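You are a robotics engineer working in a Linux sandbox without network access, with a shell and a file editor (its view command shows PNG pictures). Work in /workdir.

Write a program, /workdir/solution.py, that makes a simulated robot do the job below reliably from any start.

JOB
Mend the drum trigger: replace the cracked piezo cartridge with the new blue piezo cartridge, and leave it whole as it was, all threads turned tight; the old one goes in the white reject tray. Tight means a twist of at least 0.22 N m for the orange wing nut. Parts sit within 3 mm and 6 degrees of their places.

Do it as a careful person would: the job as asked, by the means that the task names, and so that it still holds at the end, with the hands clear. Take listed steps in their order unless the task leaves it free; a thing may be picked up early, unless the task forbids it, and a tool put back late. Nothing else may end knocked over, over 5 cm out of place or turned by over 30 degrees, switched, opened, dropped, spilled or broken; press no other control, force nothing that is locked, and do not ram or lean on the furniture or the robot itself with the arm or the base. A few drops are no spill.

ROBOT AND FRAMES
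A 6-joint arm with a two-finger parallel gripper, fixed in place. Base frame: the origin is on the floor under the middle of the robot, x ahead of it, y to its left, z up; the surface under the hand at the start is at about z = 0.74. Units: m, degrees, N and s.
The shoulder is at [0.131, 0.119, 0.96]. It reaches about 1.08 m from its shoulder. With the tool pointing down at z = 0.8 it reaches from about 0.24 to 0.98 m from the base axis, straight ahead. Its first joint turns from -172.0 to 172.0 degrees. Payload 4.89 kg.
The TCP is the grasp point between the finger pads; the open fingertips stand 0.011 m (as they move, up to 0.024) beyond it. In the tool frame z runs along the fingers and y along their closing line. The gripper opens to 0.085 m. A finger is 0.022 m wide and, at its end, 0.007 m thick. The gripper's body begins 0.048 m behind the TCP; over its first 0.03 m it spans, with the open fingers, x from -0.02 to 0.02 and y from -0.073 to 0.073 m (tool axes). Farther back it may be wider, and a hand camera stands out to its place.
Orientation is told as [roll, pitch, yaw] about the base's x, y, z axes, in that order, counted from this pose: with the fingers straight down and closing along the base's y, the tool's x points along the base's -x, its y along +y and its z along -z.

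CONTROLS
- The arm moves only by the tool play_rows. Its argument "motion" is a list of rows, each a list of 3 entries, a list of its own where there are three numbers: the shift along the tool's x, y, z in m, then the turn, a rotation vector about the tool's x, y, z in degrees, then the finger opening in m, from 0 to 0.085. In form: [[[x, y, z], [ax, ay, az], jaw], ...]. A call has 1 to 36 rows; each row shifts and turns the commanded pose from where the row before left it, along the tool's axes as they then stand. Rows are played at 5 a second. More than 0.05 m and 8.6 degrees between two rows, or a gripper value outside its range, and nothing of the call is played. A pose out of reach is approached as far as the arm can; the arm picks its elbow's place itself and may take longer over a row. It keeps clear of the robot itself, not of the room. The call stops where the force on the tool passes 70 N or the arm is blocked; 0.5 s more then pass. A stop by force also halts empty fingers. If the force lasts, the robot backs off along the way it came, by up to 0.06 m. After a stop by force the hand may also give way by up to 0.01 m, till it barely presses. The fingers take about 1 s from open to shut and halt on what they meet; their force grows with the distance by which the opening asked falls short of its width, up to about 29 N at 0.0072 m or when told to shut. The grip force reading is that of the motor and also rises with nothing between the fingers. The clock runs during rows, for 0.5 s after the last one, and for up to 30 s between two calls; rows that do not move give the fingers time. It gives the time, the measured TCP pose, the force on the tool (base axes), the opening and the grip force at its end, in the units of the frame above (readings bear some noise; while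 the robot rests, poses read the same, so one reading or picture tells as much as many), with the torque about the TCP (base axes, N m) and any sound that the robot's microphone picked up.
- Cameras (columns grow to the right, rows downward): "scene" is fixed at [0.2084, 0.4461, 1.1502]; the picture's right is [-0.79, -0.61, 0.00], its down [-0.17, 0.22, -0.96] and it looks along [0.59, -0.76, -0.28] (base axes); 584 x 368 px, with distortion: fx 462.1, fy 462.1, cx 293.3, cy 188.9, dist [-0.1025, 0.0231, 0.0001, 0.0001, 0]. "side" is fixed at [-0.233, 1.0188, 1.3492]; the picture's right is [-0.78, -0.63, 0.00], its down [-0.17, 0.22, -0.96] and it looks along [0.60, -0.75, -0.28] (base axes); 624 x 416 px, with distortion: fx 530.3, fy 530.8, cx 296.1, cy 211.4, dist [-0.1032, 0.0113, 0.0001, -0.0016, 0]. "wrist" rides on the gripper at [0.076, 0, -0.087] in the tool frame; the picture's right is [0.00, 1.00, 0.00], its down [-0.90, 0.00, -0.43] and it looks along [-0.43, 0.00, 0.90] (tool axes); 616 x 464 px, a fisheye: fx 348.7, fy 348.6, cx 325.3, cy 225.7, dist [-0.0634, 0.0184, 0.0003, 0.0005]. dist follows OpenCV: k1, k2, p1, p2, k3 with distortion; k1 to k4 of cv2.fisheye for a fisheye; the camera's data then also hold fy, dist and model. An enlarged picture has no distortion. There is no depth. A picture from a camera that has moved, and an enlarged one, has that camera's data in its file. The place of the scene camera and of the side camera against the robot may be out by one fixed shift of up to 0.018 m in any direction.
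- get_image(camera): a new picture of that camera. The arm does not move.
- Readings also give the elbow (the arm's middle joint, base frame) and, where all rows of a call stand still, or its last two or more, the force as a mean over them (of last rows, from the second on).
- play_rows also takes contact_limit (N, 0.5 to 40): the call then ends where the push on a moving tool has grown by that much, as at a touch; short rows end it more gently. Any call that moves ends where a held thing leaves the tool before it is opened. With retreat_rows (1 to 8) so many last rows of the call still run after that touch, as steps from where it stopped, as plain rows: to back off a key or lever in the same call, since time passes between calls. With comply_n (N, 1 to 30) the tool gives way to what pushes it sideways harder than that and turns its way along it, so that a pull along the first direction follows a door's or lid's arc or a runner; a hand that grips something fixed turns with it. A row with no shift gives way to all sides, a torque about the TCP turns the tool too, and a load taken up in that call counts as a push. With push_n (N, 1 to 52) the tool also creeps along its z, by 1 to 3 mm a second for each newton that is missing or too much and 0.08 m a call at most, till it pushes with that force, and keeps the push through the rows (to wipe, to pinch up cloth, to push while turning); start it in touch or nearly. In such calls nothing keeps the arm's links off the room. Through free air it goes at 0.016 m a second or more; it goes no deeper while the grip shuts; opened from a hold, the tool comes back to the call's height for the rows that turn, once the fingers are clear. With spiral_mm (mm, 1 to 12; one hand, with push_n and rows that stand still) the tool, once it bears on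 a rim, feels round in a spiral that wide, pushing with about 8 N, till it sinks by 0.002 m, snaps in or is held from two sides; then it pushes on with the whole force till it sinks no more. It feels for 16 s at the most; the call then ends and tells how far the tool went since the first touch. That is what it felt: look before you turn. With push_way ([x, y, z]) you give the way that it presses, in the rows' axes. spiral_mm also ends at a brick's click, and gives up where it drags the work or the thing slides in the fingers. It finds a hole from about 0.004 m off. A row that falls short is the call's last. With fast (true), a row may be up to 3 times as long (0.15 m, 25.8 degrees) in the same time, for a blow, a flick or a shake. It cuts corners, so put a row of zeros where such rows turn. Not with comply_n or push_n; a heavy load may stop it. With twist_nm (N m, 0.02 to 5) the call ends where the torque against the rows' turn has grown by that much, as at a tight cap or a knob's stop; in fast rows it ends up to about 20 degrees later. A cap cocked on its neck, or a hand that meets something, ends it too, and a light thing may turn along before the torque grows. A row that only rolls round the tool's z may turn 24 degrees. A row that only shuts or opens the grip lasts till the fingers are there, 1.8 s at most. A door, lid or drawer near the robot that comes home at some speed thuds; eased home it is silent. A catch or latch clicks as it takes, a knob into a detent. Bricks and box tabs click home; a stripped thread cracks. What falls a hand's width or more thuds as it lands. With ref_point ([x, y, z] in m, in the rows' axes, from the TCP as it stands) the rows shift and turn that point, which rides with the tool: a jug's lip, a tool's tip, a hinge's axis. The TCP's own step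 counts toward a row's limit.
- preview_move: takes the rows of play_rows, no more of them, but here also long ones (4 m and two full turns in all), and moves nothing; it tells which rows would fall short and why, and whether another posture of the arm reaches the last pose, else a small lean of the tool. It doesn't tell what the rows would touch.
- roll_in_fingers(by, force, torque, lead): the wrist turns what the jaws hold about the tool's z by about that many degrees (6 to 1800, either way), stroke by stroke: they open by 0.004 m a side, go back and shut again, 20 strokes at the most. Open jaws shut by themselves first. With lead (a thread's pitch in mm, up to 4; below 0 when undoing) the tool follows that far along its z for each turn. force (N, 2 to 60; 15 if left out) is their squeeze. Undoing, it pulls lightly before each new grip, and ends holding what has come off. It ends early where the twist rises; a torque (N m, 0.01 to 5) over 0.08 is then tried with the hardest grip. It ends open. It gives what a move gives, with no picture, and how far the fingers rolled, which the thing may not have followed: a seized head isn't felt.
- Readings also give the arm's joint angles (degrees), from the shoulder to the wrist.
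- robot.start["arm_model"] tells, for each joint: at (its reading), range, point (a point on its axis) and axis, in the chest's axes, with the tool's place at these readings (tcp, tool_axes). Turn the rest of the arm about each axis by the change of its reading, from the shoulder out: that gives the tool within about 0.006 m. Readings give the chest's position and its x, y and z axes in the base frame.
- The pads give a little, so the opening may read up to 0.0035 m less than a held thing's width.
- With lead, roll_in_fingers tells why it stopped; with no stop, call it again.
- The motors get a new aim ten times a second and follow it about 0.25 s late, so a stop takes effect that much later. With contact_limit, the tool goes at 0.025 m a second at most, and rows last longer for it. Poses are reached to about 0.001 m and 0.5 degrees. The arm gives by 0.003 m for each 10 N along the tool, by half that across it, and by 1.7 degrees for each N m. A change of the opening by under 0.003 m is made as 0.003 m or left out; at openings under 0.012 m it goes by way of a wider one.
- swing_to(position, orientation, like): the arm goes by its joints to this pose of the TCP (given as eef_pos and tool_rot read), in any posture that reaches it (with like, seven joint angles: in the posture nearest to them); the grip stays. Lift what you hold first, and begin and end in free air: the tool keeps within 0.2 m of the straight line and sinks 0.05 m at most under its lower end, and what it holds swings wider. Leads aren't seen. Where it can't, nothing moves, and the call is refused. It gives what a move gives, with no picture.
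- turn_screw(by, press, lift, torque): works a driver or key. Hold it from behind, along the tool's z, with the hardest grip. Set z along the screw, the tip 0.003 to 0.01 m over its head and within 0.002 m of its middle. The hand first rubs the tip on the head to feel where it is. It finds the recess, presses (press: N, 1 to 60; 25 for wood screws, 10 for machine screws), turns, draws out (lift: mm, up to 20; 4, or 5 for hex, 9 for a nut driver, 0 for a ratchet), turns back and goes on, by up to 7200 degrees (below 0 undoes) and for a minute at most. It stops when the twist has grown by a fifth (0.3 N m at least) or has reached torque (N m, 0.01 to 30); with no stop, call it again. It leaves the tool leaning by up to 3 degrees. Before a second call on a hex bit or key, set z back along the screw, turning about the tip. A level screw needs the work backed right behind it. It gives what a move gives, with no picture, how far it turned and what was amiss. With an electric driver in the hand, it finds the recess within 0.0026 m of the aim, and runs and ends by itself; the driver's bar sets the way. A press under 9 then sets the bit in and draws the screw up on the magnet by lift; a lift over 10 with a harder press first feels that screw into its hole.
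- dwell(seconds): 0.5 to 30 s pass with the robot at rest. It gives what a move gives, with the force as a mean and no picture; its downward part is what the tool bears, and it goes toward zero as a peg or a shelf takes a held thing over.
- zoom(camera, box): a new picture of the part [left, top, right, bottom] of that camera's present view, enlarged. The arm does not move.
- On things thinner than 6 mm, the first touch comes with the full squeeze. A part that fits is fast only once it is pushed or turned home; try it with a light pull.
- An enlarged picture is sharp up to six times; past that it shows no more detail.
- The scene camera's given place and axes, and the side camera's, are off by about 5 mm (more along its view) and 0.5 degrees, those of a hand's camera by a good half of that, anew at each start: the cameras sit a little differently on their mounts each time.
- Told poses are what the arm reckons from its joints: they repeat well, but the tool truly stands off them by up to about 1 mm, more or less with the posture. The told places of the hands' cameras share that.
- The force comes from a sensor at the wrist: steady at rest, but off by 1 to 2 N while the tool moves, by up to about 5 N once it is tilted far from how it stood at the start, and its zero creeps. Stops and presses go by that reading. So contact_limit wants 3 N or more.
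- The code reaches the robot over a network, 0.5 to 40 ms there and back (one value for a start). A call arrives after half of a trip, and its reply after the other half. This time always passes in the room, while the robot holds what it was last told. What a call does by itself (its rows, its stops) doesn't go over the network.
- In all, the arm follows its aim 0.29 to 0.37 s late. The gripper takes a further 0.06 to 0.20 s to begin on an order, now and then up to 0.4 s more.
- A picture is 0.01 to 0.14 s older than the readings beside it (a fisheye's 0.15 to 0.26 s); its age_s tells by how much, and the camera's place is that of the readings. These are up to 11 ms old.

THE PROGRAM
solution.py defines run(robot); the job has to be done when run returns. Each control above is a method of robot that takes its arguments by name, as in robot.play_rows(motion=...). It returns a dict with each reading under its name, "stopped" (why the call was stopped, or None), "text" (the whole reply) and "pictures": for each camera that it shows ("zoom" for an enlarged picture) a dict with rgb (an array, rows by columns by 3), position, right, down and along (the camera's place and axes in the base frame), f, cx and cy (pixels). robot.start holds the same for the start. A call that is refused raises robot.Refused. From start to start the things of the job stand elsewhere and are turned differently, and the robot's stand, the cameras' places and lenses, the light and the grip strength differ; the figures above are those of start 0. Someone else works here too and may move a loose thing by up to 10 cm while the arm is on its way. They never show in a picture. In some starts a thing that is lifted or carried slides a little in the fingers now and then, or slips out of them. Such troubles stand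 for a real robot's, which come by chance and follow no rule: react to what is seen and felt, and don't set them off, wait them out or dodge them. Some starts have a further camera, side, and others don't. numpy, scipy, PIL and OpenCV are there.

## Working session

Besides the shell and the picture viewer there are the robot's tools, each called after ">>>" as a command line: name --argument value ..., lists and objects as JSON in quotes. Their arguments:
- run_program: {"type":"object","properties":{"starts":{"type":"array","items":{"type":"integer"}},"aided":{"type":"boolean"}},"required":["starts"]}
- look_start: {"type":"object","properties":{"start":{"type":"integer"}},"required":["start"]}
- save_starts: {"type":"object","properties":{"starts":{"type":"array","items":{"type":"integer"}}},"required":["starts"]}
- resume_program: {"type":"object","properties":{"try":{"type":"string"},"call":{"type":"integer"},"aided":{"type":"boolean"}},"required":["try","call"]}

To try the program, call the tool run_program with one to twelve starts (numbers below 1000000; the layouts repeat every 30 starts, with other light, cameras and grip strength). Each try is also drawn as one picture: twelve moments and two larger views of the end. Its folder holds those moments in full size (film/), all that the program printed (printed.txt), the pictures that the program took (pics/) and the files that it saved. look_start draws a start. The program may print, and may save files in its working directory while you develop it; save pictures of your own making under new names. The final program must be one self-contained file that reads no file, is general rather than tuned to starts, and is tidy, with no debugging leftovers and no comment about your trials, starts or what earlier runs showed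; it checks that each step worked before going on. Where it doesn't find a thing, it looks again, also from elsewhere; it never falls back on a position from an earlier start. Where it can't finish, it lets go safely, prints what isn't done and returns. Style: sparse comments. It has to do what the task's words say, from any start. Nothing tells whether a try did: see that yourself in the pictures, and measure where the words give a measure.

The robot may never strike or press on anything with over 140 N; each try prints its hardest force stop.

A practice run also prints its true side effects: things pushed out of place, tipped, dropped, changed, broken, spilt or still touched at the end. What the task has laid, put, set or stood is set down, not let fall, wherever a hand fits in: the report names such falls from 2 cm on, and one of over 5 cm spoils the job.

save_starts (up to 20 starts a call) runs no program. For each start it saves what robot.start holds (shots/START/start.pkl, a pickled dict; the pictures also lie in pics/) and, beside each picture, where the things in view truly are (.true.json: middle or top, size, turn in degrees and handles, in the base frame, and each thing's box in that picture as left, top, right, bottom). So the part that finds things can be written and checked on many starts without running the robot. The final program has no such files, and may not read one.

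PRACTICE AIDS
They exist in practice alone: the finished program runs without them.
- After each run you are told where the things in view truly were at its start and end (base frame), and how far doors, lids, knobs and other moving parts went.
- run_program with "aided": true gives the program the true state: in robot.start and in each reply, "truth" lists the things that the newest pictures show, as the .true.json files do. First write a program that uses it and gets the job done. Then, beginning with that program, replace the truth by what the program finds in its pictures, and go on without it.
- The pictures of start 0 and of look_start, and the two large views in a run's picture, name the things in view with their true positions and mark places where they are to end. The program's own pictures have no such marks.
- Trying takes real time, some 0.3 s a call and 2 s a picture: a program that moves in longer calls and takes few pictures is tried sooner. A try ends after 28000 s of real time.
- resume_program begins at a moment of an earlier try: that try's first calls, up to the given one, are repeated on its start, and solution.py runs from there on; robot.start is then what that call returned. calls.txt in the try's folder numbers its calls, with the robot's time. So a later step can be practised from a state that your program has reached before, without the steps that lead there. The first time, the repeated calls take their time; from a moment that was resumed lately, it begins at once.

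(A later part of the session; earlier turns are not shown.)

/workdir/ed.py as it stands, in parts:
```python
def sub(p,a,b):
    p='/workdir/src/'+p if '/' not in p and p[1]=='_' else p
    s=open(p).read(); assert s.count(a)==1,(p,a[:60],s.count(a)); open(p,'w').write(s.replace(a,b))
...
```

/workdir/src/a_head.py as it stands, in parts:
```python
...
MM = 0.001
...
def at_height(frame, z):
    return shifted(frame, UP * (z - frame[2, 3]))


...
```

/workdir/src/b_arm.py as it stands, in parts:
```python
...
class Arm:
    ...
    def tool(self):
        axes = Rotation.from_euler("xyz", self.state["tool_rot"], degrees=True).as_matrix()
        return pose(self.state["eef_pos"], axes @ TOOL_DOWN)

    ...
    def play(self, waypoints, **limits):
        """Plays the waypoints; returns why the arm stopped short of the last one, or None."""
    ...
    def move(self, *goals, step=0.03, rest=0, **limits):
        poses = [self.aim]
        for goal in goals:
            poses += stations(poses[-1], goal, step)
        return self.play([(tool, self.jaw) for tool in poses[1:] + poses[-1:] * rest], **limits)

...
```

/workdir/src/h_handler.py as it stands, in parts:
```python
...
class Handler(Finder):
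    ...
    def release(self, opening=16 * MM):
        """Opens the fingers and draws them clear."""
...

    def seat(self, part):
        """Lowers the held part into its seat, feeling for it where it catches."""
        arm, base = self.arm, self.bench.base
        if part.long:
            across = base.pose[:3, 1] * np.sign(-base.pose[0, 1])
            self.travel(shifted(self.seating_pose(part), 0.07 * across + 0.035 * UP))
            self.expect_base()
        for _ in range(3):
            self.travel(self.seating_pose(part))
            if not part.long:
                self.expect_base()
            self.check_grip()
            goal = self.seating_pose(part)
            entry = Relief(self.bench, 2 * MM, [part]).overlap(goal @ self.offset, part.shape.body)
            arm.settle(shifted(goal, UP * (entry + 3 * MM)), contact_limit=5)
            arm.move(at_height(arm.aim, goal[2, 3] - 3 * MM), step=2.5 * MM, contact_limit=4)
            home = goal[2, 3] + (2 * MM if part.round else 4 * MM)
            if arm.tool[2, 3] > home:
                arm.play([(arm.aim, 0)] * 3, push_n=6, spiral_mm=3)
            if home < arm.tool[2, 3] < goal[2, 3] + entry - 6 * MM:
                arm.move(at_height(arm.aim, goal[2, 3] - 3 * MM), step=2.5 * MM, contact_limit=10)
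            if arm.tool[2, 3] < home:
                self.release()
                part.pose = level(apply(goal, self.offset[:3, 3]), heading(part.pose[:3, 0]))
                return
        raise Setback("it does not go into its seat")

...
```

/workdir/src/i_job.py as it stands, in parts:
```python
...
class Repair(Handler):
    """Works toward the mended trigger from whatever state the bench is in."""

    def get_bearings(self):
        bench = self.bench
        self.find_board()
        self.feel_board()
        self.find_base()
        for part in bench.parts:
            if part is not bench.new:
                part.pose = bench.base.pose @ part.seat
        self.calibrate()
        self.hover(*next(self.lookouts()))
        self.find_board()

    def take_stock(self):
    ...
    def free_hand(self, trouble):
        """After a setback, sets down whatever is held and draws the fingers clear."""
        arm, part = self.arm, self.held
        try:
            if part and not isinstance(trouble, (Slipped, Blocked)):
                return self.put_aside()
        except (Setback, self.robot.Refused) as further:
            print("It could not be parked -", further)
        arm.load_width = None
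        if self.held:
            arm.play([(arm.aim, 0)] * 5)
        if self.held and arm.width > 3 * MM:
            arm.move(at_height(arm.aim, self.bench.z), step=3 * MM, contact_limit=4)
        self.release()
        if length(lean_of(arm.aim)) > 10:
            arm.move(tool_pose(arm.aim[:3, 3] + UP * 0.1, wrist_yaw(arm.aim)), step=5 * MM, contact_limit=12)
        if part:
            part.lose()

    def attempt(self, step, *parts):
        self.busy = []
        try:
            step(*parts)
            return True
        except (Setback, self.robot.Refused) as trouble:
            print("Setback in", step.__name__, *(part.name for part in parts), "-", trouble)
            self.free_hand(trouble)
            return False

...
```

```bash
cd /workdir && cat src/c_shapes.py src/d_vision.py src/e_outline.py
```

```text
# ---------------------------------------------------------------- shapes, in mm about each thing's middle

def ring(radius, z, x=0.0, count=32):
    angle = np.arange(count) * 2 * np.pi / count
    return np.c_[x + radius * np.cos(angle), radius * np.sin(angle), np.full(count, float(z))]


def lathe(*profile, x=0.0):
    return np.vstack([ring(radius, z, x) for radius, z in profile])


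def box(low, high, bevel=0.0):
    corners = np.array([[x, y, z] for x in (-1, 1) for y in (-1, 1) for z in (-1, 1)])
    middle, half = np.add(low, high) / 2, np.subtract(high, low) / 2
    return np.vstack([middle + corners * (half - bevel * (1 - axis)) for axis in np.eye(3)])


class Shape:
    """Convex pieces and lines drawn on them, with sample points along all edges."""

    def __init__(self, pieces, lines=(), spacing=2.0, sharp=60):
        self.pieces, self.planes, samples = [], [], []
        for index, corners in enumerate(pieces):
            corners = np.unique(np.round(corners, 6), axis=0)
            hull = ConvexHull(corners)
            self.pieces.append(corners * MM)
            self.planes.append(np.unique(np.round(hull.equations, 5), axis=0) * [1, 1, 1, MM])
            for face, others in enumerate(hull.neighbors):
                for k, other in enumerate(others):
                    one, two = hull.equations[[face, other], :3]
                    if face < other and one @ two < 0.99999:
                        a, b = corners[np.delete(hull.simplices[face], k)]
                        samples += self.along(a, b, spacing, one, two, one @ two < np.cos(np.radians(sharp)), index)
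        for loop, normal in lines:
            for a, b in zip(loop, np.roll(loop, 1, axis=0)):
                samples += self.along(a, b, spacing, normal, normal, True, -1)
        columns = [np.array(column) for column in zip(*samples)]
        self.points, self.tangents, self.face_a, self.face_b, self.crease, self.owner = columns
        self.wires = [np.vstack([piece, self.points[self.owner == i]]) for i, piece in enumerate(self.pieces)]
        self.corners = np.vstack(self.pieces)
        self.size = np.ptp(self.corners, axis=0)
        self.middle = self.corners.min(axis=0) + self.size / 2
        self.radius = np.linalg.norm(self.corners - self.middle, axis=1).max()
        self.body = self.fill()

    @staticmethod
    def along(a, b, spacing, *tags):
        count = max(1, int(round(np.linalg.norm(b - a) / spacing)))
        return [((a + (b - a) * (i + 0.5) / count) * MM, unit(b - a), *tags) for i in range(count)]

    def contains(self, points, margin=0.0):
        inside = np.zeros(len(points), bool)
        for planes in self.planes:
            inside |= (points @ planes[:, :3].T + planes[:, 3]).max(axis=1) < margin
        return inside

    def fill(self, pitch=4 * MM):
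        """A cloud of points over the outside of the shape."""
        axes = [np.linspace(low, high, int((high - low) / pitch) + 2)
                for low, high in zip(self.corners.min(axis=0), self.corners.max(axis=0))]
        grid = np.stack(np.meshgrid(*axes), -1).reshape(-1, 3)
        cloud = np.vstack([self.corners, self.points, grid[self.contains(grid, 1e-5) & ~self.contains(grid, -pitch)]])
        return cloud[np.unique(np.round(cloud / (pitch / 2)), axis=0, return_index=True)[1]]

    def blocks(self, eye, points, owner=None):
        """Which points the shape hides from eye; all in the shape's own frame."""
        hidden = np.zeros(len(points), bool)
        rays = points - eye
        for index, planes in enumerate(self.planes):
            rate = rays @ planes[:, :3].T
            when = -(planes[:, :3] @ eye + planes[:, 3]) / np.where(np.abs(rate) < 1e-12, 1e-12, rate)
            enter = np.where(rate < 0, when, 0).max(axis=1)
            leave = np.where(rate < 0, 9, when).min(axis=1)
            hit = (enter < leave) & (enter < 1 - 0.4 * MM / np.linalg.norm(rays, axis=1))
            hidden |= hit if owner is None else hit & (owner != index)
        return hidden


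def bar(width, height):
    holes = [(ring(3.75, side * height / 2, x, 16), side * UP) for x in (-72, 72) for side in (-1, 1)]
    return Shape([box((-90, -width / 2, -height / 2), (90, width / 2, height / 2))], holes, spacing=3)


@lru_cache(maxsize=None)
def gripper_at(millimetres):
    gap, tip = millimetres / 2, finger_reach(millimetres * MM) / MM
    finger = [box((-11.2, gap - 0.2, tip - 38), (11.2, gap + 7.5, tip)),
              box((-8, gap + 6, tip - 45), (8, gap + 12, tip - 6)),
              box((-14, gap + 2, tip - 60), (14, gap + 35, tip - 41)),
              np.vstack([box((-20, gap + 1, tip - 60), (20, gap + 30, tip - 52)),
                         box((-20, 3, -90), (20, 55 + gap / 2, -70))])]
    pieces = [piece * [1, side, 1] for piece in finger for side in (-1, 1)]
    return Shape(pieces + [box((-21, -40, -90), (21, 40, -50))], spacing=4)


def gripper_shape(opening):
    """The gripper's outline in the tool frame."""
    return gripper_at(round(max(opening, 0) / MM))


def hand_points(opening):
    return np.vstack([gripper_shape(opening).body, WRIST.body])


def joint_points(tool):
    """Points round the arm's wrist joints, in the base frame."""
    outward = turn(UP * middle_yaw(tool[:3, 3]))[:, 0]
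    sideways, last = np.cross(UP, outward), backed(tool, 0.242)[:3, 3]
    inner = last - 0.1 * unit(np.cross(tool[:3, 2], sideways))
    return np.vstack([centre + 0.068 * BALL for centre in (last, inner, inner - 0.127 * sideways)])


BALL = np.vstack([ring(np.cos(angle), np.sin(angle), count=20) for angle in np.linspace(-1.5, 1.5, 11)])
WRIST = Shape([box((20, -25, -130), (98, 25, -72)), lathe((40, -80), (48, -130), (60, -260))], spacing=8)
BASE = Shape([box((-96, -40, 0), (96, 40, 14), 1.0), lathe((21.1, 14), (21.1, 18.2))]
             + [lathe((10, 14), (10, 45), x=x) for x in (-72, 72)]
             + [lathe((2.9, 45), (2.9, 83), (2, 84), x=x) for x in (-72, 72)], spacing=3)
SLAB = Shape([box((-96, -40, 0), (96, 40, 14))], spacing=3, sharp=180)
TRAY = Shape([box((-53, -43, -11), (53, 43, -7))]
             + [box((-51, 42, -9), (51, 45, 11)) * [1, side, 1] for side in (-1, 1)]
             + [box((52, -41, -9), (55, 41, 11)) * [side, 1, 1] for side in (-1, 1)], spacing=4)
CARTRIDGE = Shape([lathe((16, -8.5), (17, -7.5), (17, 7.5), (16, 8.5))],
                  [(ring(13.5, 8.8), UP), (ring(8.5, 8.9), UP)])
CAP = Shape([lathe((22.2, -9), (22.2, 7.3), (20.2, 9.3))], [(ring(18, -9), -UP)])
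NUT = Shape([lathe((8, -9), (8, 2.6))] + [box((6.7, -2.5, -6), (18, 2.5, 8.8), 0.9) * [side, 1, 1] for side in (-1, 1)],
            [(ring(3.4, 2.6, count=16), UP), (ring(3.4, -9, count=16), -UP)], spacing=1.5)
PLATE, PAD, SQUEEZED_PAD = bar(44, 8), bar(36, 14), bar(34.6, 14)


# ---------------------------------------------------------------- fitting shapes to pictures

def camera_pose(picture):
    axes = np.column_stack([picture["right"], picture["down"], picture["along"]])
    return pose(picture["position"], Rotation.from_matrix(axes).as_matrix())


def to_pixels(lens, points):
    """Pixels of points given in the camera's frame."""
    if lens.get("model") == "fisheye":
        off = np.maximum(np.hypot(points[..., 0], points[..., 1]), 1e-9)
        angle = np.arctan2(off, points[..., 2])
        scale = angle * np.polyval([*lens["dist"][::-1], 1], angle ** 2) / off
    else:
        scale = 1 / np.maximum(points[..., 2], 0.01)
    return points[..., :2] * scale[..., None] * [lens["f"], lens.get("fy", lens["f"])] + [lens["cx"], lens["cy"]]


def sample(image, pixels):
    pixels = pixels.astype(np.float32)
    return cv2.remap(image, pixels[..., 0], pixels[..., 1], cv2.INTER_LINEAR, borderMode=cv2.BORDER_REPLICATE)


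def hulls(mask):
    """Fills the convex hull of each patch, which takes in labels and glare."""
    solid = cv2.morphologyEx(mask.view(np.uint8), cv2.MORPH_OPEN, np.ones((3, 3), np.uint8))
    for contour in cv2.findContours(solid, cv2.RETR_EXTERNAL, cv2.CHAIN_APPROX_SIMPLE)[0]:
        cv2.fillConvexPoly(solid, cv2.convexHull(contour), 1)
    return solid.view(bool)


class View:
    """One picture of the wrist camera, with the poses of camera and gripper."""

    def __init__(self, picture, mount, tool, gripper, tint=1.0):
        self.lens, self.tool, self.gripper = picture, tool, gripper
        self.told = camera_pose(picture)
        self.camera = self.told @ mount
        self.rgb = cv2.GaussianBlur((picture["rgb"] / tint).astype(np.float32), (0, 0), 0.9)
        self.size = np.array(self.rgb.shape[1::-1])

    @property
    def eye(self):
        return self.camera[:3, 3]

    def project(self, points):
        return to_pixels(self.lens, (points - self.eye) @ self.camera[:3, :3])

    def frames(self, points):
        pixels = self.project(points)
        return ((pixels > 3) & (pixels < self.size - 4)).all(axis=-1)

    def cover(self, pieces, frame, shrink=1):
        """The pixels that these convex pieces cover."""
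        mask = np.zeros(self.size[::-1] // shrink, np.uint8)
        for piece in pieces:
            pixels = (self.project(apply(frame, piece)) + 0.5) / shrink - 0.5
            cv2.fillConvexPoly(mask, cv2.convexHull((pixels * 8).astype(np.int32)), 1, shift=3)
        return mask.view(bool)

    @cached_property
    def blind(self):
        return self.cover(self.gripper.wires, self.tool)

    @cached_property
    def colours(self):
        hue, vivid, light = cv2.split(cv2.cvtColor(self.rgb / 255, cv2.COLOR_RGB2HSV))

        def band(low, high, least):
            return ((hue - low) % 360 < high - low) & (vivid > least) & (vivid * light > 0.03) & ~self.blind

        masks = {"teal": band(160, 203, 0.19), "red": band(-20, 12, 0.3), "orange": band(12, 34, 0.42),
                 "yellow": hulls(band(33, 85, 0.25)), "blue": hulls(band(208, 250, 0.36))}
        masks["drab"] = ~masks["teal"] & ((vivid < 0.3) | (vivid * light < 0.03))
        dark = light < 0.65 * np.median(np.r_[light[masks["teal"]], np.full(500, 0.58)])
        masks["grey"], masks["black"] = masks["drab"] & ~dark, masks["drab"] & dark
        return masks

    def stencil(self, colour):
        """The same view with nothing in it but the patches of one colour."""
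        twin = copy(self)
        twin.rgb = cv2.GaussianBlur(np.dstack([255 * self.colours[colour].astype(np.float32)] * 3), (0, 0), 0.9)
        return twin

    def hides(self, points, others):
        hidden = ~self.frames(points)
        for shape, frame in [(self.gripper, self.tool), *others]:
            back = inverse(frame)
            hidden |= shape.blocks(apply(back, self.eye), apply(back, points))
        return hidden


def visible_edges(view, shape, frame, others=()):
    """Points on the edges that the view should show, with their directions and sideways normals."""
    eye = apply(inverse(frame), view.eye)
    rays = shape.points - eye
    front_a, front_b = (rays * shape.face_a).sum(axis=1) < 0, (rays * shape.face_b).sum(axis=1) < 0
    keep = (front_a != front_b) | (shape.crease & front_a)
    keep = np.flatnonzero(keep & (np.abs((unit(rays) * shape.tangents).sum(axis=1)) < 0.97))
    keep = keep[~shape.blocks(eye, shape.points[keep], shape.owner[keep])]
    normals = unit(np.cross(shape.tangents[keep], rays[keep]))
    normals *= np.where((normals * (shape.face_a + shape.face_b)[keep]).sum(axis=1) < 0, -1, 1)[:, None]
    points, normals, tangents = apply(frame, shape.points[keep]), normals @ frame[:3, :3].T, shape.tangents[keep]
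    shown = ~view.hides(points, others)
    return points[shown], (tangents @ frame[:3, :3].T)[shown], normals[shown]


def edge_offsets(view, points, tangents, normals, reach):
    """How far each point lies off the likeliest edge of the picture along its normal; nan where there is none."""
    if not len(points):
        return np.zeros(0)
    pixel = np.linalg.norm(points - view.eye, axis=1).mean() / view.lens["f"]
    count = int(np.ceil(reach / pixel)) + 2
    steps = np.arange(-count, count + 1) * pixel
    line = points[:, None] + normals[:, None] * steps[:, None]
    profile = sum(sample(view.rgb, view.project(line + tangents[:, None] * slide * pixel)) for slide in (-2, 0, 2)) / 3
    slope = np.linalg.norm(profile[:, 2:] - profile[:, :-2], axis=2) / np.sqrt(profile[:, 1:-1].sum(axis=2) + 60)
    before, middle, after = slope[:, :-2], slope[:, 1:-1], slope[:, 2:]
    peak = (middle > before) & (middle >= after) & (middle > 0.45)
    merit = peak * np.sqrt(middle) * np.exp(-(steps[2:-2] / reach) ** 2)
    best = (np.arange(len(points)), merit.argmax(axis=1))
    fine = 0.5 * (before - after)[best] / np.minimum((before - 2 * middle + after)[best], -1e-9)
    return np.where(merit[best] > 0, steps[2:-2][best[1]] + fine * pixel, np.nan)


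def nudged(frame, change):
    """The frame turned (radians) and shifted along the base's axes."""
    return pose(frame[:3, 3] + change[3:], turn(np.degrees(change[:3])) @ frame[:3, :3])


def difference(frame, other):
    return np.r_[np.radians(turn_vector(frame[:3, :3] @ other[:3, :3].T)), frame[:3, 3] - other[:3, 3]]


def belief(degrees, millimetres, axes=np.eye(3)):
    """Information matrix of a pose that is known this well about and along the given axes."""
    root = np.kron(np.eye(2), axes) / np.r_[np.radians(degrees) * np.ones(3), np.ones(3) * millimetres * MM]
    return root @ root.T


def robust_step(slopes, offsets, scale, information, pull):
    """Least-squares step that plays down offsets far beyond scale and weighs in a prior."""
    step = np.zeros(len(pull))
    for width in (2 * scale, scale, scale):
        weights = 1 / (1 + ((offsets - slopes @ step) / width) ** 2) ** 2 / (2 * scale) ** 2
        step = np.linalg.solve((slopes.T * weights) @ slopes + information,
                               (slopes.T * weights) @ offsets + information @ pull)
    return step


Fit = namedtuple("Fit", "pose support tally")


def fit_edges(shape, frame, views, others=(), prior=None, reaches=(2.0, 1.2, 0.8, 0.5)):
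    """Moves the shape onto the pictures' edges.

    Support is the share of edges found, along the shape's x or y, whichever is less;
    tally counts the edge points found against those missed."""
    anchor, information = prior or (frame, belief(20, 20))
    for reach in np.array(reaches) * MM:
        slopes, offsets = [], []
        for view in views:
            points, tangents, normals = visible_edges(view, shape, frame, others)
            slopes.append(np.c_[np.cross(points - frame[:3, 3], normals), normals])
            offsets.append(edge_offsets(view, points, tangents, normals, reach))
        slopes, offsets = np.vstack(slopes), np.concatenate(offsets)
        found = ~np.isnan(offsets)
        step = robust_step(slopes[found], offsets[found], reach / 2, information, difference(anchor, frame))
        frame = nudged(frame, step)
    hits = np.abs(offsets - slopes @ step) < 0.45 * MM
    weights = (slopes[:, 3:] @ frame[:3, :2]) ** 2
    return Fit(frame, (hits @ weights / np.maximum(weights.sum(axis=0), 6)).min(), 2 * hits.sum() - len(hits))


def fit_mount(things, frame, views, mount, reaches, screens=()):
    """Fits the pose of a group of things together with the camera's true seat on the hand.

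    Screens are further things of the group that only hide edges."""
    anchor, information = frame, np.zeros((12, 12))
    information[:6, :6], information[6:, 6:] = belief([0.1, 0.1, 20], [20, 20, 0.03]), belief(0.5, 5)
    for reach in np.array(reaches) * MM:
        slopes, offsets = [], []
        placed = [(shape, frame @ seat) for shape, seat in (*things, *screens)]
        for view in views:
            view.camera, axes = view.told @ mount, view.told[:3, :3]
            for index, (shape, place) in enumerate(placed[:len(things)]):
                points, tangents, normals = visible_edges(view, shape, place, placed[:index] + placed[index + 1:])
                slopes.append(np.c_[np.cross(points - frame[:3, 3], normals), normals,
                                    -np.cross(points - view.eye, normals) @ axes, -normals @ axes])
                offsets.append(edge_offsets(view, points, tangents, normals, reach))
        slopes, offsets = np.vstack(slopes), np.concatenate(offsets)
        found = ~np.isnan(offsets)
        pull = np.r_[difference(anchor, frame), difference(np.eye(4), mount)]
        step = robust_step(slopes[found], offsets[found], reach / 2, information, pull)
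        frame, mount = nudged(frame, step[:6]), nudged(mount, step[6:])
    return frame, mount, (np.abs(offsets - slopes @ step) < 0.4 * MM).mean()


ATTITUDES = [turn(UP * yaw) @ turn([0, pitch, 0]) @ turn([roll, 0, 0])
             for roll in (0, 30, 60, 90, 135, 180) for pitch in (0, -20, 20) for yaw in range(0, 360, 15)]
FLAT = ATTITUDES[:12]
JOLTS = [pose(axes=turn([roll, 0, 0])) for roll in (-8, 0, 8)]
OVERTURNED = pose(axes=turn([180, 0, 0]))


class Outline:
    """Fits a shape to maps that tell, pixel by pixel, how much the colour speaks for it."""

    SHRINK = 3

    def __init__(self, shape, views, maps, middle):
        self.shape, self.views = shape, views
        self.maps = [cv2.resize(votes, tuple(view.size // self.SHRINK), interpolation=cv2.INTER_AREA)
                     * (length(view.eye - middle) * self.SHRINK / view.lens["f"]) ** 2 / shape.size[:2].prod()
                     for view, votes in zip(views, maps)]

    def score(self, frame):
        """About 1 where the shape covers pixels of its own colour only."""
        return np.mean([votes[view.cover(self.shape.pieces, frame, self.SHRINK)].sum()
                        for view, votes in zip(self.views, self.maps)])

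    def improve(self, frame, free, size, tries):
        scale = np.r_[np.ones(3) * min(size / self.shape.radius, 0.35), np.ones(3) * size]
        basis = np.diag(scale)[:, free]
        simplex = np.vstack([np.zeros(len(free)), np.eye(len(free))])
        best = minimize(lambda x: -self.score(nudged(frame, basis @ x)), simplex[0], method="Nelder-Mead",
                        options={"initial_simplex": simplex, "maxfev": tries, "xatol": 0.03, "fatol": 1})
        return nudged(frame, basis @ best.x)

    def best_poses(self, starts, free):
        """Narrows the starting poses down to a few well-fitting ones."""
        size = 2 * MM + self.shape.radius / 7
        for count, shrink, tries in ((14, 1, 14), (6, 0.6, 24), (3, 0.3, 30)):
            starts = distinct(self.shape, sorted(starts, key=self.score, reverse=True))[:count]
            starts = [self.improve(frame, free, size * shrink, tries * len(free)) for frame in starts]
        return sorted(starts, key=self.score, reverse=True)


def distinct(shape, frames, limit=14):
    """Leaves out poses in which the shape takes up the same room as in an earlier one."""
    kept = []
    for frame in frames:
        corners = apply(frame, shape.corners)
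        if len(kept) < limit and not any(shape.contains(apply(inverse(other), corners), 1 * MM).all() for other in kept):
            kept.append(frame)
    return kept


def crossing(views, masks, guess):
    """Where the sight lines through the patches nearest to the guess meet; None without such patches."""
    normal, total, count = np.eye(3) * 1e-3, guess * 1e-3, 0
    for view, mask in zip(views, masks):
        _, _, stats, centres = cv2.connectedComponentsWithStats(mask.view(np.uint8))
        weights = stats[1:, 4] * np.exp(-((centres[1:] - view.project(guess)) ** 2).sum(axis=1) / 150 ** 2)
        if len(weights) and weights.max() > 100:
            weights = weights * (weights > 0.25 * weights.max())
            pixel = weights @ centres[1:] / weights.sum()
            ray = view.camera[:3, :3] @ unit([*(pixel - [view.lens["cx"], view.lens["cy"]]), view.lens["f"]])
            across = np.eye(3) - np.outer(ray, ray)
            normal, total, count = normal + across, total + across @ view.eye, count + 1
    return np.linalg.solve(normal, total) if count else None
```

```bash
cd /workdir && cp -r src src_v019b && python3 - <<'E'
from ed import *
sub('src/h_handler.py', '''            arm.move(at_height(arm.aim, goal[2, 3] - 3 * MM), step=2.5 * MM, contact_limit=4)
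            home = goal[2, 3] + (2 * MM if part.round else 4 * MM)
            if arm.tool[2, 3] > home:
                arm.play([(arm.aim, 0)] * 3, push_n=6, spiral_mm=3)
            if home < arm.tool[2, 3] < goal[2, 3] + entry - 6 * MM:
                arm.move(at_height(arm.aim, goal[2, 3] - 3 * MM), step=2.5 * MM, contact_limit=10)
            if arm.tool[2, 3] < home:
                self.release()
''', '''            if self.push_home(goal[2, 3], entry, 2 * MM if part.round else 4 * MM):
                self.release()
''')
sub('src/h_handler.py', '''    def seat(self, part):
        """Lowers the held part into its seat, feeling for it where it catches."""
''', '''    def push_home(self, height, entry, slack):
        """Lowers the tool to this height: more firmly once the part has entered, in a spiral where it catches."""
        arm, home, entered = self.arm, height + slack, height + max(entry - 6 * MM, 3.5 * MM)
        arm.move(at_height(arm.aim, height - 3 * MM), step=2.5 * MM, contact_limit=4)
        for feel in (False, True):
            if feel and arm.tool[2, 3] > home:
                arm.play([(arm.aim, 0)] * 3, push_n=6, spiral_mm=3)
            if home < arm.tool[2, 3] < entered:
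                arm.move(at_height(arm.aim, height - 3 * MM), step=2.5 * MM, contact_limit=10)
        return arm.tool[2, 3] < home

    def seat(self, part):
        """Puts the held part into its seat."""
''')
sub('src/i_job.py', '''    """Works toward the mended trigger from whatever state the bench is in."""
''', '''    """Works toward the mended trigger from whatever state the bench is in."""

    def __init__(self, robot):
        super().__init__(robot)
        self.troubles = (Setback, robot.Refused, ValueError, cv2.error)
        self.busy = []
''')
sub('src/i_job.py', 'except (Setback, self.robot.Refused) as further:', 'except self.troubles as further:')
sub('src/i_job.py', 'except (Setback, self.robot.Refused) as trouble:', 'except self.troubles as trouble:')
E
cat ed.py; ./build.sh chaos.py && python3 lint.py; awk 'length>120{print FILENAME": "FNR": "length}' src/*.py; python3 -c "import numpy as np; print(np.__version__, issubclass(np.linalg.LinAlgError, ValueError))"
```

```text
def sub(p,a,b):
    p='/workdir/src/'+p if '/' not in p and p[1]=='_' else p
    s=open(p).read(); assert s.count(a)==1,(p,a[:60],s.count(a)); open(p,'w').write(s.replace(a,b))
def cut(p,a,b,new):
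    p='/workdir/src/'+p if '/' not in p and p[1]=='_' else p
    s=open(p).read(); assert s.count(a)==1,(p,a,s.count(a)); i=s.index(a); j=s.index(b,i+1) if b else len(s); open(p,'w').write(s[:i]+new+s[j:])
1807 solution.py
undefined [] attrs []
unused [] ['TRUTH']
src/e_outline.py: 46: 121
src/g_finder.py: 202: 124
src/g_finder.py: 244: 124
src/i_job.py: 79: 123
2.3.5 True
```

>>> run_program --starts '[6,10,11,13,14,15,16,17,19,1027,1801]'

```text
start 6: the program ran to its end; ended at 1217 s after 770 calls; force stops 0; side effects: none; picture: runs/020_start6/film.png
truly, at the start (base frame, m): blue piezo cartridge middle [0.641, -0.237, 0.757], turned -173.0 degrees; yellow cushion cap middle [0.715, -0.04, 0.784], turned -90.0 degrees; strike plate middle [0.715, -0.04, 0.798], turned -90.0 degrees; black rubber pad middle [0.715, -0.04, 0.809], turned -90.0 degrees; orange wing nut middle [0.715, 0.032, 0.825], turned -90.0 degrees; orange wing nut middle [0.716, -0.112, 0.825], turned -90.0 degrees; cracked piezo cartridge middle [0.715, -0.04, 0.771], turned -90.0 degrees; scrap top [0.745, -0.265, 0.753], turned -90.0 degrees; trigger base middle [0.715, -0.04, 0.791], turned -90.0 degrees; repair board middle [0.685, -0.04, 0.744], turned -90.0 degrees; white reject tray middle [0.745, -0.265, 0.76], turned -90.0 degrees
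truly, at the end (base frame, m): blue piezo cartridge middle [0.714, -0.039, 0.771], turned -175.0 degrees; yellow cushion cap middle [0.714, -0.039, 0.784], turned -91.0 degrees; strike plate middle [0.713, -0.039, 0.798], turned -91.0 degrees; black rubber pad middle [0.713, -0.039, 0.809], turned -91.0 degrees; orange wing nut middle [0.715, 0.033, 0.825], turned 7.0 degrees; orange wing nut middle [0.712, -0.111, 0.825], turned 3.0 degrees; cracked piezo cartridge middle [0.745, -0.265, 0.761], turned -90.0 degrees; scrap top [0.745, -0.264, 0.753], turned -90.0 degrees; trigger base middle [0.713, -0.039, 0.791], turned -91.0 degrees; repair board middle [0.685, -0.039, 0.744], turned -90.0 degrees; white reject tray middle [0.745, -0.264, 0.76], turned -90.0 degrees; trigger leaflet middle [1.047, -0.023, 0.873], turned -80.0 degrees; blue cloth middle [0.771, -0.071, 0.523], its own corners [[0.702, 0.11, 0.516], [0.864, 0.053, 0.516], [0.799, -0.239, 0.516], [0.661, -0.187, 0.518]], 49% lying open; nine-volt battery middle [0.698, 0.23, 0.548], turned -93.0 degrees
truly, parts that move: brown carton back bottom flap turns from 90 (shut) to 0 (open) degrees: 0 at the start, 0 to 0 on the way, 0 at the end
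Setback in install second wing nut - the second wing nut is not where it was
The trigger is mended and the cracked cartridge is in the tray.

start 10: the program ran to its end; ended at 1209 s after 779 calls; force stops 0; side effects: none; picture: runs/020_start10/film.png
truly, at the start (base frame, m): blue piezo cartridge middle [0.573, -0.166, 0.757], turned 174.0 degrees; strike plate middle [0.665, 0.06, 0.798], turned -90.0 degrees; black rubber pad middle [0.665, 0.06, 0.809], turned -90.0 degrees; orange wing nut middle [0.665, 0.132, 0.825], turned -90.0 degrees; orange wing nut middle [0.665, -0.012, 0.825], turned -90.0 degrees; scrap top [0.695, -0.165, 0.753], turned -90.0 degrees
truly, at the end (base frame, m): blue piezo cartridge middle [0.664, 0.06, 0.771], turned 172.0 degrees; strike plate middle [0.664, 0.06, 0.798], turned -91.0 degrees; black rubber pad middle [0.664, 0.061, 0.809], turned -90.0 degrees; orange wing nut middle [0.665, 0.132, 0.825], turned 8.0 degrees; orange wing nut middle [0.663, -0.012, 0.825], turned 3.0 degrees; cracked piezo cartridge middle [0.696, -0.166, 0.761], turned -90.0 degrees; scrap top [0.695, -0.165, 0.753], turned -90.0 degrees; trigger base middle [0.664, 0.06, 0.791], turned -91.0 degrees; repair board middle [0.635, 0.06, 0.744], turned -90.0 degrees; white reject tray middle [0.695, -0.165, 0.76], turned -90.0 degrees; trigger leaflet middle [0.98, 0.055, 0.873], turned -98.0 degrees
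The trigger is mended and the cracked cartridge is in the tray.

start 11: the program ran to its end; ended at 1202 s after 781 calls; force stops 0; side effects: none; picture: runs/020_start11/film.png
truly, at the start (base frame, m): blue piezo cartridge middle [0.583, -0.28, 0.757], turned -50.0 degrees; yellow cushion cap middle [0.665, -0.04, 0.784], turned -90.0 degrees; strike plate middle [0.665, -0.04, 0.798], turned -90.0 degrees; black rubber pad middle [0.665, -0.04, 0.809], turned -90.0 degrees; orange wing nut middle [0.665, 0.032, 0.825], turned -90.0 degrees; orange wing nut middle [0.665, -0.112, 0.825], turned -90.0 degrees; cracked piezo cartridge middle [0.665, -0.04, 0.771], turned -90.0 degrees; scrap top [0.695, -0.265, 0.753], turned -90.0 degrees
truly, at the end (base frame, m): blue piezo cartridge middle [0.665, -0.041, 0.771], turned -50.0 degrees; yellow cushion cap middle [0.665, -0.041, 0.784], turned -90.0 degrees; strike plate middle [0.664, -0.041, 0.798], turned -91.0 degrees; black rubber pad middle [0.665, -0.04, 0.809], turned -90.0 degrees; orange wing nut middle [0.665, 0.032, 0.825], turned 9.0 degrees; orange wing nut middle [0.664, -0.112, 0.825], turned 8.0 degrees; cracked piezo cartridge middle [0.695, -0.266, 0.761], turned -90.0 degrees; scrap top [0.695, -0.265, 0.753], turned -90.0 degrees; trigger base middle [0.665, -0.04, 0.791], turned -91.0 degrees; repair board middle [0.635, -0.04, 0.744], turned -90.0 degrees; white reject tray middle [0.695, -0.265, 0.76], turned -90.0 degrees; trigger leaflet middle [1.006, -0.013, 0.873], turned -85.0 degrees; blue cloth middle [0.721, -0.071, 0.523], its own corners [[0.652, 0.11, 0.516], [0.814, 0.053, 0.516], [0.749, -0.239, 0.516], [0.611, -0.187, 0.518]], 49% lying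 open; nine-volt battery middle [0.648, 0.23, 0.548], turned -93.0 degrees
Setback in install new cartridge - the new cartridge is not where it was
The trigger is mended and the cracked cartridge is in the tray.

start 13: the program ran to its end; ended at 1177 s after 784 calls; force stops 0; side effects: none; picture: runs/020_start13/film.png
truly, at the start (base frame, m): blue piezo cartridge middle [0.54, -0.2, 0.757], turned -138.0 degrees; yellow cushion cap middle [0.715, -0.09, 0.784], turned -90.0 degrees; strike plate middle [0.715, -0.09, 0.798], turned -90.0 degrees; black rubber pad middle [0.715, -0.09, 0.809], turned -90.0 degrees; orange wing nut middle [0.715, -0.018, 0.825], turned -90.0 degrees; orange wing nut middle [0.716, -0.162, 0.825], turned -90.0 degrees; cracked piezo cartridge middle [0.715, -0.09, 0.771], turned -90.0 degrees; scrap top [0.745, -0.315, 0.753], turned -90.0 degrees; trigger base middle [0.715, -0.09, 0.791], turned -90.0 degrees; repair board middle [0.685, -0.09, 0.744], turned -90.0 degrees; white reject tray middle [0.745, -0.315, 0.76], turned -90.0 degrees
truly, at the end (base frame, m): blue piezo cartridge middle [0.714, -0.089, 0.771], turned -140.0 degrees; yellow cushion cap middle [0.714, -0.09, 0.784], turned -93.0 degrees; strike plate middle [0.714, -0.089, 0.798], turned -91.0 degrees; black rubber pad middle [0.715, -0.089, 0.809], turned -91.0 degrees; orange wing nut middle [0.715, -0.017, 0.825], turned -1.0 degrees; orange wing nut middle [0.713, -0.161, 0.825], turned 4.0 degrees; cracked piezo cartridge middle [0.745, -0.315, 0.761], turned -89.0 degrees; scrap top [0.745, -0.314, 0.753], turned -90.0 degrees; trigger base middle [0.714, -0.089, 0.791], turned -91.0 degrees; repair board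 middle [0.685, -0.089, 0.744], turned -90.0 degrees; white reject tray middle [0.745, -0.314, 0.76], turned -90.0 degrees; trigger leaflet middle [1.031, -0.117, 0.873], turned -73.0 degrees
truly, parts that move: brown carton left bottom flap turns from 90 (shut) to 0 (open) degrees: 0 at the start, 0 to 0 on the way, 0 at the end; brown carton front bottom flap turns from 90 (shut) to 0 (open) degrees: 0 at the start, 0 to 0 on the way, 0 at the end; brown carton back bottom flap turns from 90 (shut) to 0 (open) degrees: 0 at the start, 0 to 0 on the way, 0 at the end
The trigger is mended and the cracked cartridge is in the tray.

start 14: the program ran to its end; ended at 1225 s after 772 calls; force stops 0; side effects: none; picture: runs/020_start14/film.png
truly, at the start (base frame, m): blue piezo cartridge middle [0.549, -0.167, 0.757], turned 122.0 degrees; yellow cushion cap middle [0.715, -0.04, 0.784], turned -90.0 degrees; strike plate middle [0.715, -0.04, 0.798], turned -90.0 degrees; black rubber pad middle [0.715, -0.04, 0.809], turned -90.0 degrees; orange wing nut middle [0.715, 0.032, 0.825], turned -90.0 degrees; orange wing nut middle [0.716, -0.112, 0.825], turned -90.0 degrees; cracked piezo cartridge middle [0.715, -0.04, 0.771], turned -90.0 degrees; scrap top [0.745, -0.265, 0.753], turned -90.0 degrees; repair board middle [0.685, -0.04, 0.744], turned -90.0 degrees; trigger base middle [0.715, -0.04, 0.791], turned -90.0 degrees; white reject tray middle [0.745, -0.265, 0.76], turned -90.0 degrees
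truly, at the end (base frame, m): blue piezo cartridge middle [0.715, -0.039, 0.771], turned 122.0 degrees; yellow cushion cap middle [0.716, -0.04, 0.784], turned -93.0 degrees; strike plate middle [0.714, -0.038, 0.798], turned -91.0 degrees; black rubber pad middle [0.715, -0.039, 0.809], turned -91.0 degrees; orange wing nut middle [0.716, 0.033, 0.825], turned 8.0 degrees; orange wing nut middle [0.713, -0.111, 0.825], turned 6.0 degrees; cracked piezo cartridge middle [0.745, -0.265, 0.761], turned -90.0 degrees; scrap top [0.746, -0.264, 0.753], turned -90.0 degrees; trigger base middle [0.715, -0.039, 0.791], turned -91.0 degrees; repair board middle [0.686, -0.039, 0.744], turned -90.0 degrees; white reject tray middle [0.746, -0.264, 0.76], turned -90.0 degrees; trigger leaflet middle [1.025, -0.03, 0.873], turned -77.0 degrees; blue cloth middle [0.771, -0.071, 0.523], its own corners [[0.702, 0.11, 0.516], [0.864, 0.053, 0.516], [0.799, -0.239, 0.516], [0.661, -0.187, 0.518]], 49% lying open; nine-volt battery middle [0.698, 0.23, 0.548], turned -93.0 degrees
Setback in remove strike plate - it slipped out of the fingers
The trigger is mended and the cracked cartridge is in the tray.

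start 15: the program ran to its end; ended at 1204 s after 778 calls; force stops 0; side effects: none; picture: runs/020_start15/film.png
truly, at the start (base frame, m): blue piezo cartridge middle [0.504, -0.263, 0.757], turned -96.0 degrees; yellow cushion cap middle [0.665, -0.09, 0.784], turned -90.0 degrees; strike plate middle [0.665, -0.09, 0.798], turned -90.0 degrees; black rubber pad middle [0.665, -0.09, 0.809], turned -90.0 degrees; orange wing nut middle [0.665, -0.018, 0.825], turned -90.0 degrees; orange wing nut middle [0.665, -0.162, 0.825], turned -90.0 degrees; cracked piezo cartridge middle [0.665, -0.09, 0.771], turned -90.0 degrees; scrap top [0.695, -0.315, 0.753], turned -90.0 degrees
truly, at the end (base frame, m): blue piezo cartridge middle [0.665, -0.091, 0.771], turned -94.0 degrees; yellow cushion cap middle [0.665, -0.091, 0.784], turned -90.0 degrees; strike plate middle [0.665, -0.09, 0.798], turned -91.0 degrees; black rubber pad middle [0.664, -0.09, 0.809], turned -91.0 degrees; orange wing nut middle [0.666, -0.018, 0.825], turned -8.0 degrees; orange wing nut middle [0.663, -0.162, 0.825], turned 9.0 degrees; cracked piezo cartridge middle [0.696, -0.315, 0.761], turned -90.0 degrees; scrap top [0.695, -0.315, 0.753], turned -90.0 degrees; trigger base middle [0.664, -0.09, 0.791], turned -91.0 degrees; repair board middle [0.635, -0.09, 0.744], turned -90.0 degrees; white reject tray middle [0.695, -0.315, 0.76], turned -90.0 degrees; trigger leaflet middle [0.995, -0.117, 0.873], turned -86.0 degrees; blue cloth middle [0.721, -0.121, 0.523], its own corners [[0.652, 0.06, 0.516], [0.814, 0.003, 0.516], [0.749, -0.289, 0.516], [0.611, -0.237, 0.518]], 49% lying open
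truly, parts that move: brown carton back bottom flap turns from 90 (shut) to 0 (open) degrees: 0 at the start, 0 to 0 on the way, 0 at the end
Setback in install new cartridge - the new cartridge is not where it was
The trigger is mended and the cracked cartridge is in the tray.

start 16: the program ran to its end; ended at 1206 s after 776 calls; force stops 0; side effects: none; picture: runs/020_start16/film.png
truly, at the start (base frame, m): blue piezo cartridge middle [0.502, -0.151, 0.757], turned -14.0 degrees; yellow cushion cap middle [0.665, 0.01, 0.784], turned -90.0 degrees; strike plate middle [0.665, 0.01, 0.798], turned -90.0 degrees; black rubber pad middle [0.665, 0.01, 0.809], turned -90.0 degrees; orange wing nut middle [0.665, 0.082, 0.825], turned -90.0 degrees; orange wing nut middle [0.665, -0.062, 0.825], turned -90.0 degrees; cracked piezo cartridge middle [0.665, 0.01, 0.771], turned -90.0 degrees; scrap top [0.695, -0.215, 0.753], turned -90.0 degrees
truly, at the end (base frame, m): blue piezo cartridge middle [0.664, 0.012, 0.771], turned -15.0 degrees; yellow cushion cap middle [0.665, 0.011, 0.784], turned -90.0 degrees; strike plate middle [0.664, 0.012, 0.798], turned -90.0 degrees; black rubber pad middle [0.664, 0.013, 0.809], turned -91.0 degrees; orange wing nut middle [0.665, 0.084, 0.825], turned -6.0 degrees; orange wing nut middle [0.663, -0.06, 0.825], turned -1.0 degrees; cracked piezo cartridge middle [0.696, -0.215, 0.761], turned -89.0 degrees; scrap top [0.696, -0.214, 0.753], turned -90.0 degrees; trigger base middle [0.664, 0.012, 0.791], turned -91.0 degrees; repair board middle [0.636, 0.011, 0.744], turned -90.0 degrees; white reject tray middle [0.696, -0.214, 0.76], turned -90.0 degrees; trigger leaflet middle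 [0.964, 0.018, 0.873], turned -97.0 degrees; blue cloth middle [0.721, -0.021, 0.523], its own corners [[0.652, 0.16, 0.516], [0.814, 0.103, 0.516], [0.749, -0.189, 0.516], [0.611, -0.137, 0.518]], 49% lying open
truly, parts that move: brown carton back bottom flap turns from 90 (shut) to 0 (open) degrees: 0 at the start, 0 to 0 on the way, 0 at the end
The trigger is mended and the cracked cartridge is in the tray.

start 17: the program ran to its end; ended at 1204 s after 772 calls; force stops 0; side effects: none; picture: runs/020_start17/film.png
truly, at the start (base frame, m): blue piezo cartridge middle [0.669, -0.302, 0.757], turned 119.0 degrees; yellow cushion cap middle [0.815, -0.09, 0.784], turned -90.0 degrees; strike plate middle [0.815, -0.09, 0.798], turned -90.0 degrees; black rubber pad middle [0.815, -0.09, 0.809], turned -90.0 degrees; orange wing nut middle [0.815, -0.018, 0.825], turned -90.0 degrees; orange wing nut middle [0.816, -0.162, 0.825], turned -90.0 degrees; cracked piezo cartridge middle [0.815, -0.09, 0.771], turned -90.0 degrees; scrap top [0.845, -0.315, 0.753], turned -90.0 degrees
truly, at the end (base frame, m): blue piezo cartridge middle [0.815, -0.089, 0.771], turned 119.0 degrees; yellow cushion cap middle [0.815, -0.09, 0.784], turned -91.0 degrees; strike plate middle [0.815, -0.088, 0.798], turned -91.0 degrees; black rubber pad middle [0.814, -0.089, 0.809], turned -91.0 degrees; orange wing nut middle [0.815, -0.017, 0.825], turned 9.0 degrees; orange wing nut middle [0.814, -0.161, 0.825], turned 11.0 degrees; cracked piezo cartridge middle [0.846, -0.316, 0.761], turned -90.0 degrees; scrap top [0.845, -0.314, 0.753], turned -90.0 degrees; trigger base middle [0.814, -0.089, 0.791], turned -90.0 degrees; repair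 board middle [0.785, -0.089, 0.744], turned -90.0 degrees; white reject tray middle [0.845, -0.314, 0.76], turned -90.0 degrees; trigger leaflet middle [1.163, -0.068, 0.873], turned -100.0 degrees
truly, parts that move: brown carton back bottom flap turns from 90 (shut) to 0 (open) degrees: 0 at the start, 0 to 0 on the way, 0 at the end
The trigger is mended and the cracked cartridge is in the tray.

start 19: the program ran to its end; ended at 1191 s after 770 calls; force stops 0; side effects: none; picture: runs/020_start19/film.png
truly, at the start (base frame, m): blue piezo cartridge middle [0.561, -0.307, 0.757], turned 114.0 degrees; yellow cushion cap middle [0.715, -0.09, 0.784], turned -90.0 degrees; strike plate middle [0.715, -0.09, 0.798], turned -90.0 degrees; black rubber pad middle [0.715, -0.09, 0.809], turned -90.0 degrees; orange wing nut middle [0.715, -0.018, 0.825], turned -90.0 degrees; orange wing nut middle [0.716, -0.162, 0.825], turned -90.0 degrees; cracked piezo cartridge middle [0.715, -0.09, 0.771], turned -90.0 degrees; scrap top [0.745, -0.315, 0.753], turned -90.0 degrees; trigger base middle [0.715, -0.09, 0.791], turned -90.0 degrees; repair board middle [0.685, -0.09, 0.744], turned -90.0 degrees
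truly, at the end (base frame, m): blue piezo cartridge middle [0.714, -0.09, 0.771], turned 112.0 degrees; yellow cushion cap middle [0.714, -0.091, 0.784], turned -86.0 degrees; strike plate middle [0.714, -0.09, 0.798], turned -91.0 degrees; black rubber pad middle [0.714, -0.089, 0.809], turned -91.0 degrees; orange wing nut middle [0.715, -0.018, 0.825], turned 6.0 degrees; orange wing nut middle [0.714, -0.162, 0.825], turned 8.0 degrees; cracked piezo cartridge middle [0.746, -0.316, 0.761], turned -90.0 degrees; scrap top [0.745, -0.315, 0.753], turned -90.0 degrees; trigger base middle [0.714, -0.09, 0.791], turned -90.0 degrees; repair board middle [0.685, -0.09, 0.744], turned -90.0 degrees; white reject tray middle [0.745, -0.315, 0.76], turned -90.0 degrees; trigger leaflet middle [1.045, -0.093, 0.873], turned -85.0 degrees; blue cloth middle [0.771, -0.121, 0.523], its own corners [[0.702, 0.06, 0.516], [0.864, 0.003, 0.516], [0.799, -0.289, 0.516], [0.661, -0.237, 0.518]], 49% lying open
truly, parts that move: brown carton back bottom flap turns from 90 (shut) to 0 (open) degrees: 0 at the start, 0 to 0 on the way, 0 at the end
The trigger is mended and the cracked cartridge is in the tray.

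start 1027: the program ran to its end; ended at 1407 s after 889 calls; force stops 0; side effects: none; picture: runs/020_start1027/film.png
truly, at the start (base frame, m): blue piezo cartridge middle [0.561, -0.21, 0.757], turned 19.0 degrees; yellow cushion cap middle [0.715, -0.09, 0.784], turned -90.0 degrees; strike plate middle [0.715, -0.09, 0.798], turned -90.0 degrees; black rubber pad middle [0.715, -0.09, 0.809], turned -90.0 degrees; orange wing nut middle [0.715, -0.018, 0.825], turned -90.0 degrees; orange wing nut middle [0.716, -0.162, 0.825], turned -90.0 degrees; cracked piezo cartridge middle [0.715, -0.09, 0.771], turned -90.0 degrees; scrap top [0.745, -0.315, 0.753], turned -90.0 degrees
truly, at the end (base frame, m): blue piezo cartridge middle [0.716, -0.09, 0.771], turned -5.0 degrees; yellow cushion cap middle [0.715, -0.09, 0.784], turned 0.0 degrees; strike plate middle [0.716, -0.09, 0.798], turned -90.0 degrees; black rubber pad middle [0.716, -0.089, 0.809], turned -90.0 degrees; orange wing nut middle [0.716, -0.017, 0.831], turned 90.0 degrees; orange wing nut middle [0.716, -0.161, 0.831], turned 90.0 degrees; cracked piezo cartridge middle [0.745, -0.316, 0.761], turned -77.0 degrees; scrap top [0.746, -0.314, 0.753], turned -90.0 degrees; trigger base middle [0.716, -0.089, 0.791], turned -90.0 degrees; repair board middle [0.686, -0.089, 0.744], turned -90.0 degrees; white reject tray middle [0.746, -0.314, 0.76], turned -90.0 degrees; trigger leaflet middle [1.039, -0.08, 0.873], turned -89.0 degrees; blue cloth middle [0.771, -0.121, 0.523], its own corners [[0.702, 0.06, 0.516], [0.864, 0.003, 0.516], [0.799, -0.289, 0.516], [0.661, -0.237, 0.518]], 49% lying open; nine-volt battery middle [0.698, 0.18, 0.548], turned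 -93.0 degrees
truly, parts that move: brown carton back bottom flap turns from 90 (shut) to 0 (open) degrees: 0 at the start, 0 to 0 on the way, 0 at the end
Setback in remove second wing nut - staged
Setback in remove rubber pad - staged
Setback in install new cartridge - staged
Setback in install new cartridge - the new cartridge is not where it was
Setback in install cushion cap - staged
Setback in install cushion cap - staged
Setback in install strike plate - staged
Setback in install strike plate - staged
Setback in install strike plate - it slipped out of the fingers
Setback in install rubber pad - staged
The trigger is mended and the cracked cartridge is in the tray.

start 1801: the program ran to its end; ended at 1256 s after 809 calls; force stops 0; side effects: none; picture: runs/020_start1801/film.png
truly, at the start (base frame, m): blue piezo cartridge middle [0.503, -0.277, 0.757], turned -51.0 degrees; yellow cushion cap middle [0.615, -0.04, 0.784], turned -90.0 degrees; strike plate middle [0.615, -0.04, 0.798], turned -90.0 degrees; black rubber pad middle [0.615, -0.04, 0.809], turned -90.0 degrees; orange wing nut middle [0.615, 0.032, 0.825], turned -90.0 degrees; orange wing nut middle [0.615, -0.112, 0.825], turned -90.0 degrees; cracked piezo cartridge middle [0.615, -0.04, 0.771], turned -90.0 degrees; scrap top [0.645, -0.265, 0.753], turned -90.0 degrees
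truly, at the end (base frame, m): blue piezo cartridge middle [0.616, -0.04, 0.771], turned -60.0 degrees; yellow cushion cap middle [0.617, -0.041, 0.784], turned 144.0 degrees; strike plate middle [0.616, -0.039, 0.798], turned -90.0 degrees; black rubber pad middle [0.615, -0.039, 0.809], turned -90.0 degrees; orange wing nut middle [0.615, 0.032, 0.831], turned 91.0 degrees; orange wing nut middle [0.616, -0.112, 0.831], turned 90.0 degrees; cracked piezo cartridge middle [0.644, -0.267, 0.761], turned -90.0 degrees; scrap top [0.645, -0.265, 0.753], turned -90.0 degrees; trigger base middle [0.615, -0.04, 0.791], turned -90.0 degrees; repair board middle [0.585, -0.04, 0.744], turned -90.0 degrees; white reject tray middle [0.645, -0.265, 0.76], turned -90.0 degrees; trigger leaflet middle [0.952, -0.026, 0.873], turned -98.0 degrees; blue cloth middle [0.671, -0.071, 0.523], its own corners [[0.602, 0.11, 0.516], [0.764, 0.053, 0.516], [0.699, -0.239, 0.516], [0.561, -0.187, 0.518]], 49% lying open; nine-volt battery middle [0.598, 0.23, 0.548], turned -93.0 degrees
truly, parts that move: brown carton back bottom flap turns from 90 (shut) to 0 (open) degrees: 0 at the start, 0 to 0 on the way, 0 at the end
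Setback in remove cushion cap - staged
Setback in install new cartridge - staged
Setback in install new cartridge - the hand did not arrive
Setback in install cushion cap - the hand did not arrive
Setback in take_stock - the new cartridge is not where it was
Setback in install cushion cap - the cushion cap is not where it was
The trigger is mended and the cracked cartridge is in the tray.
```

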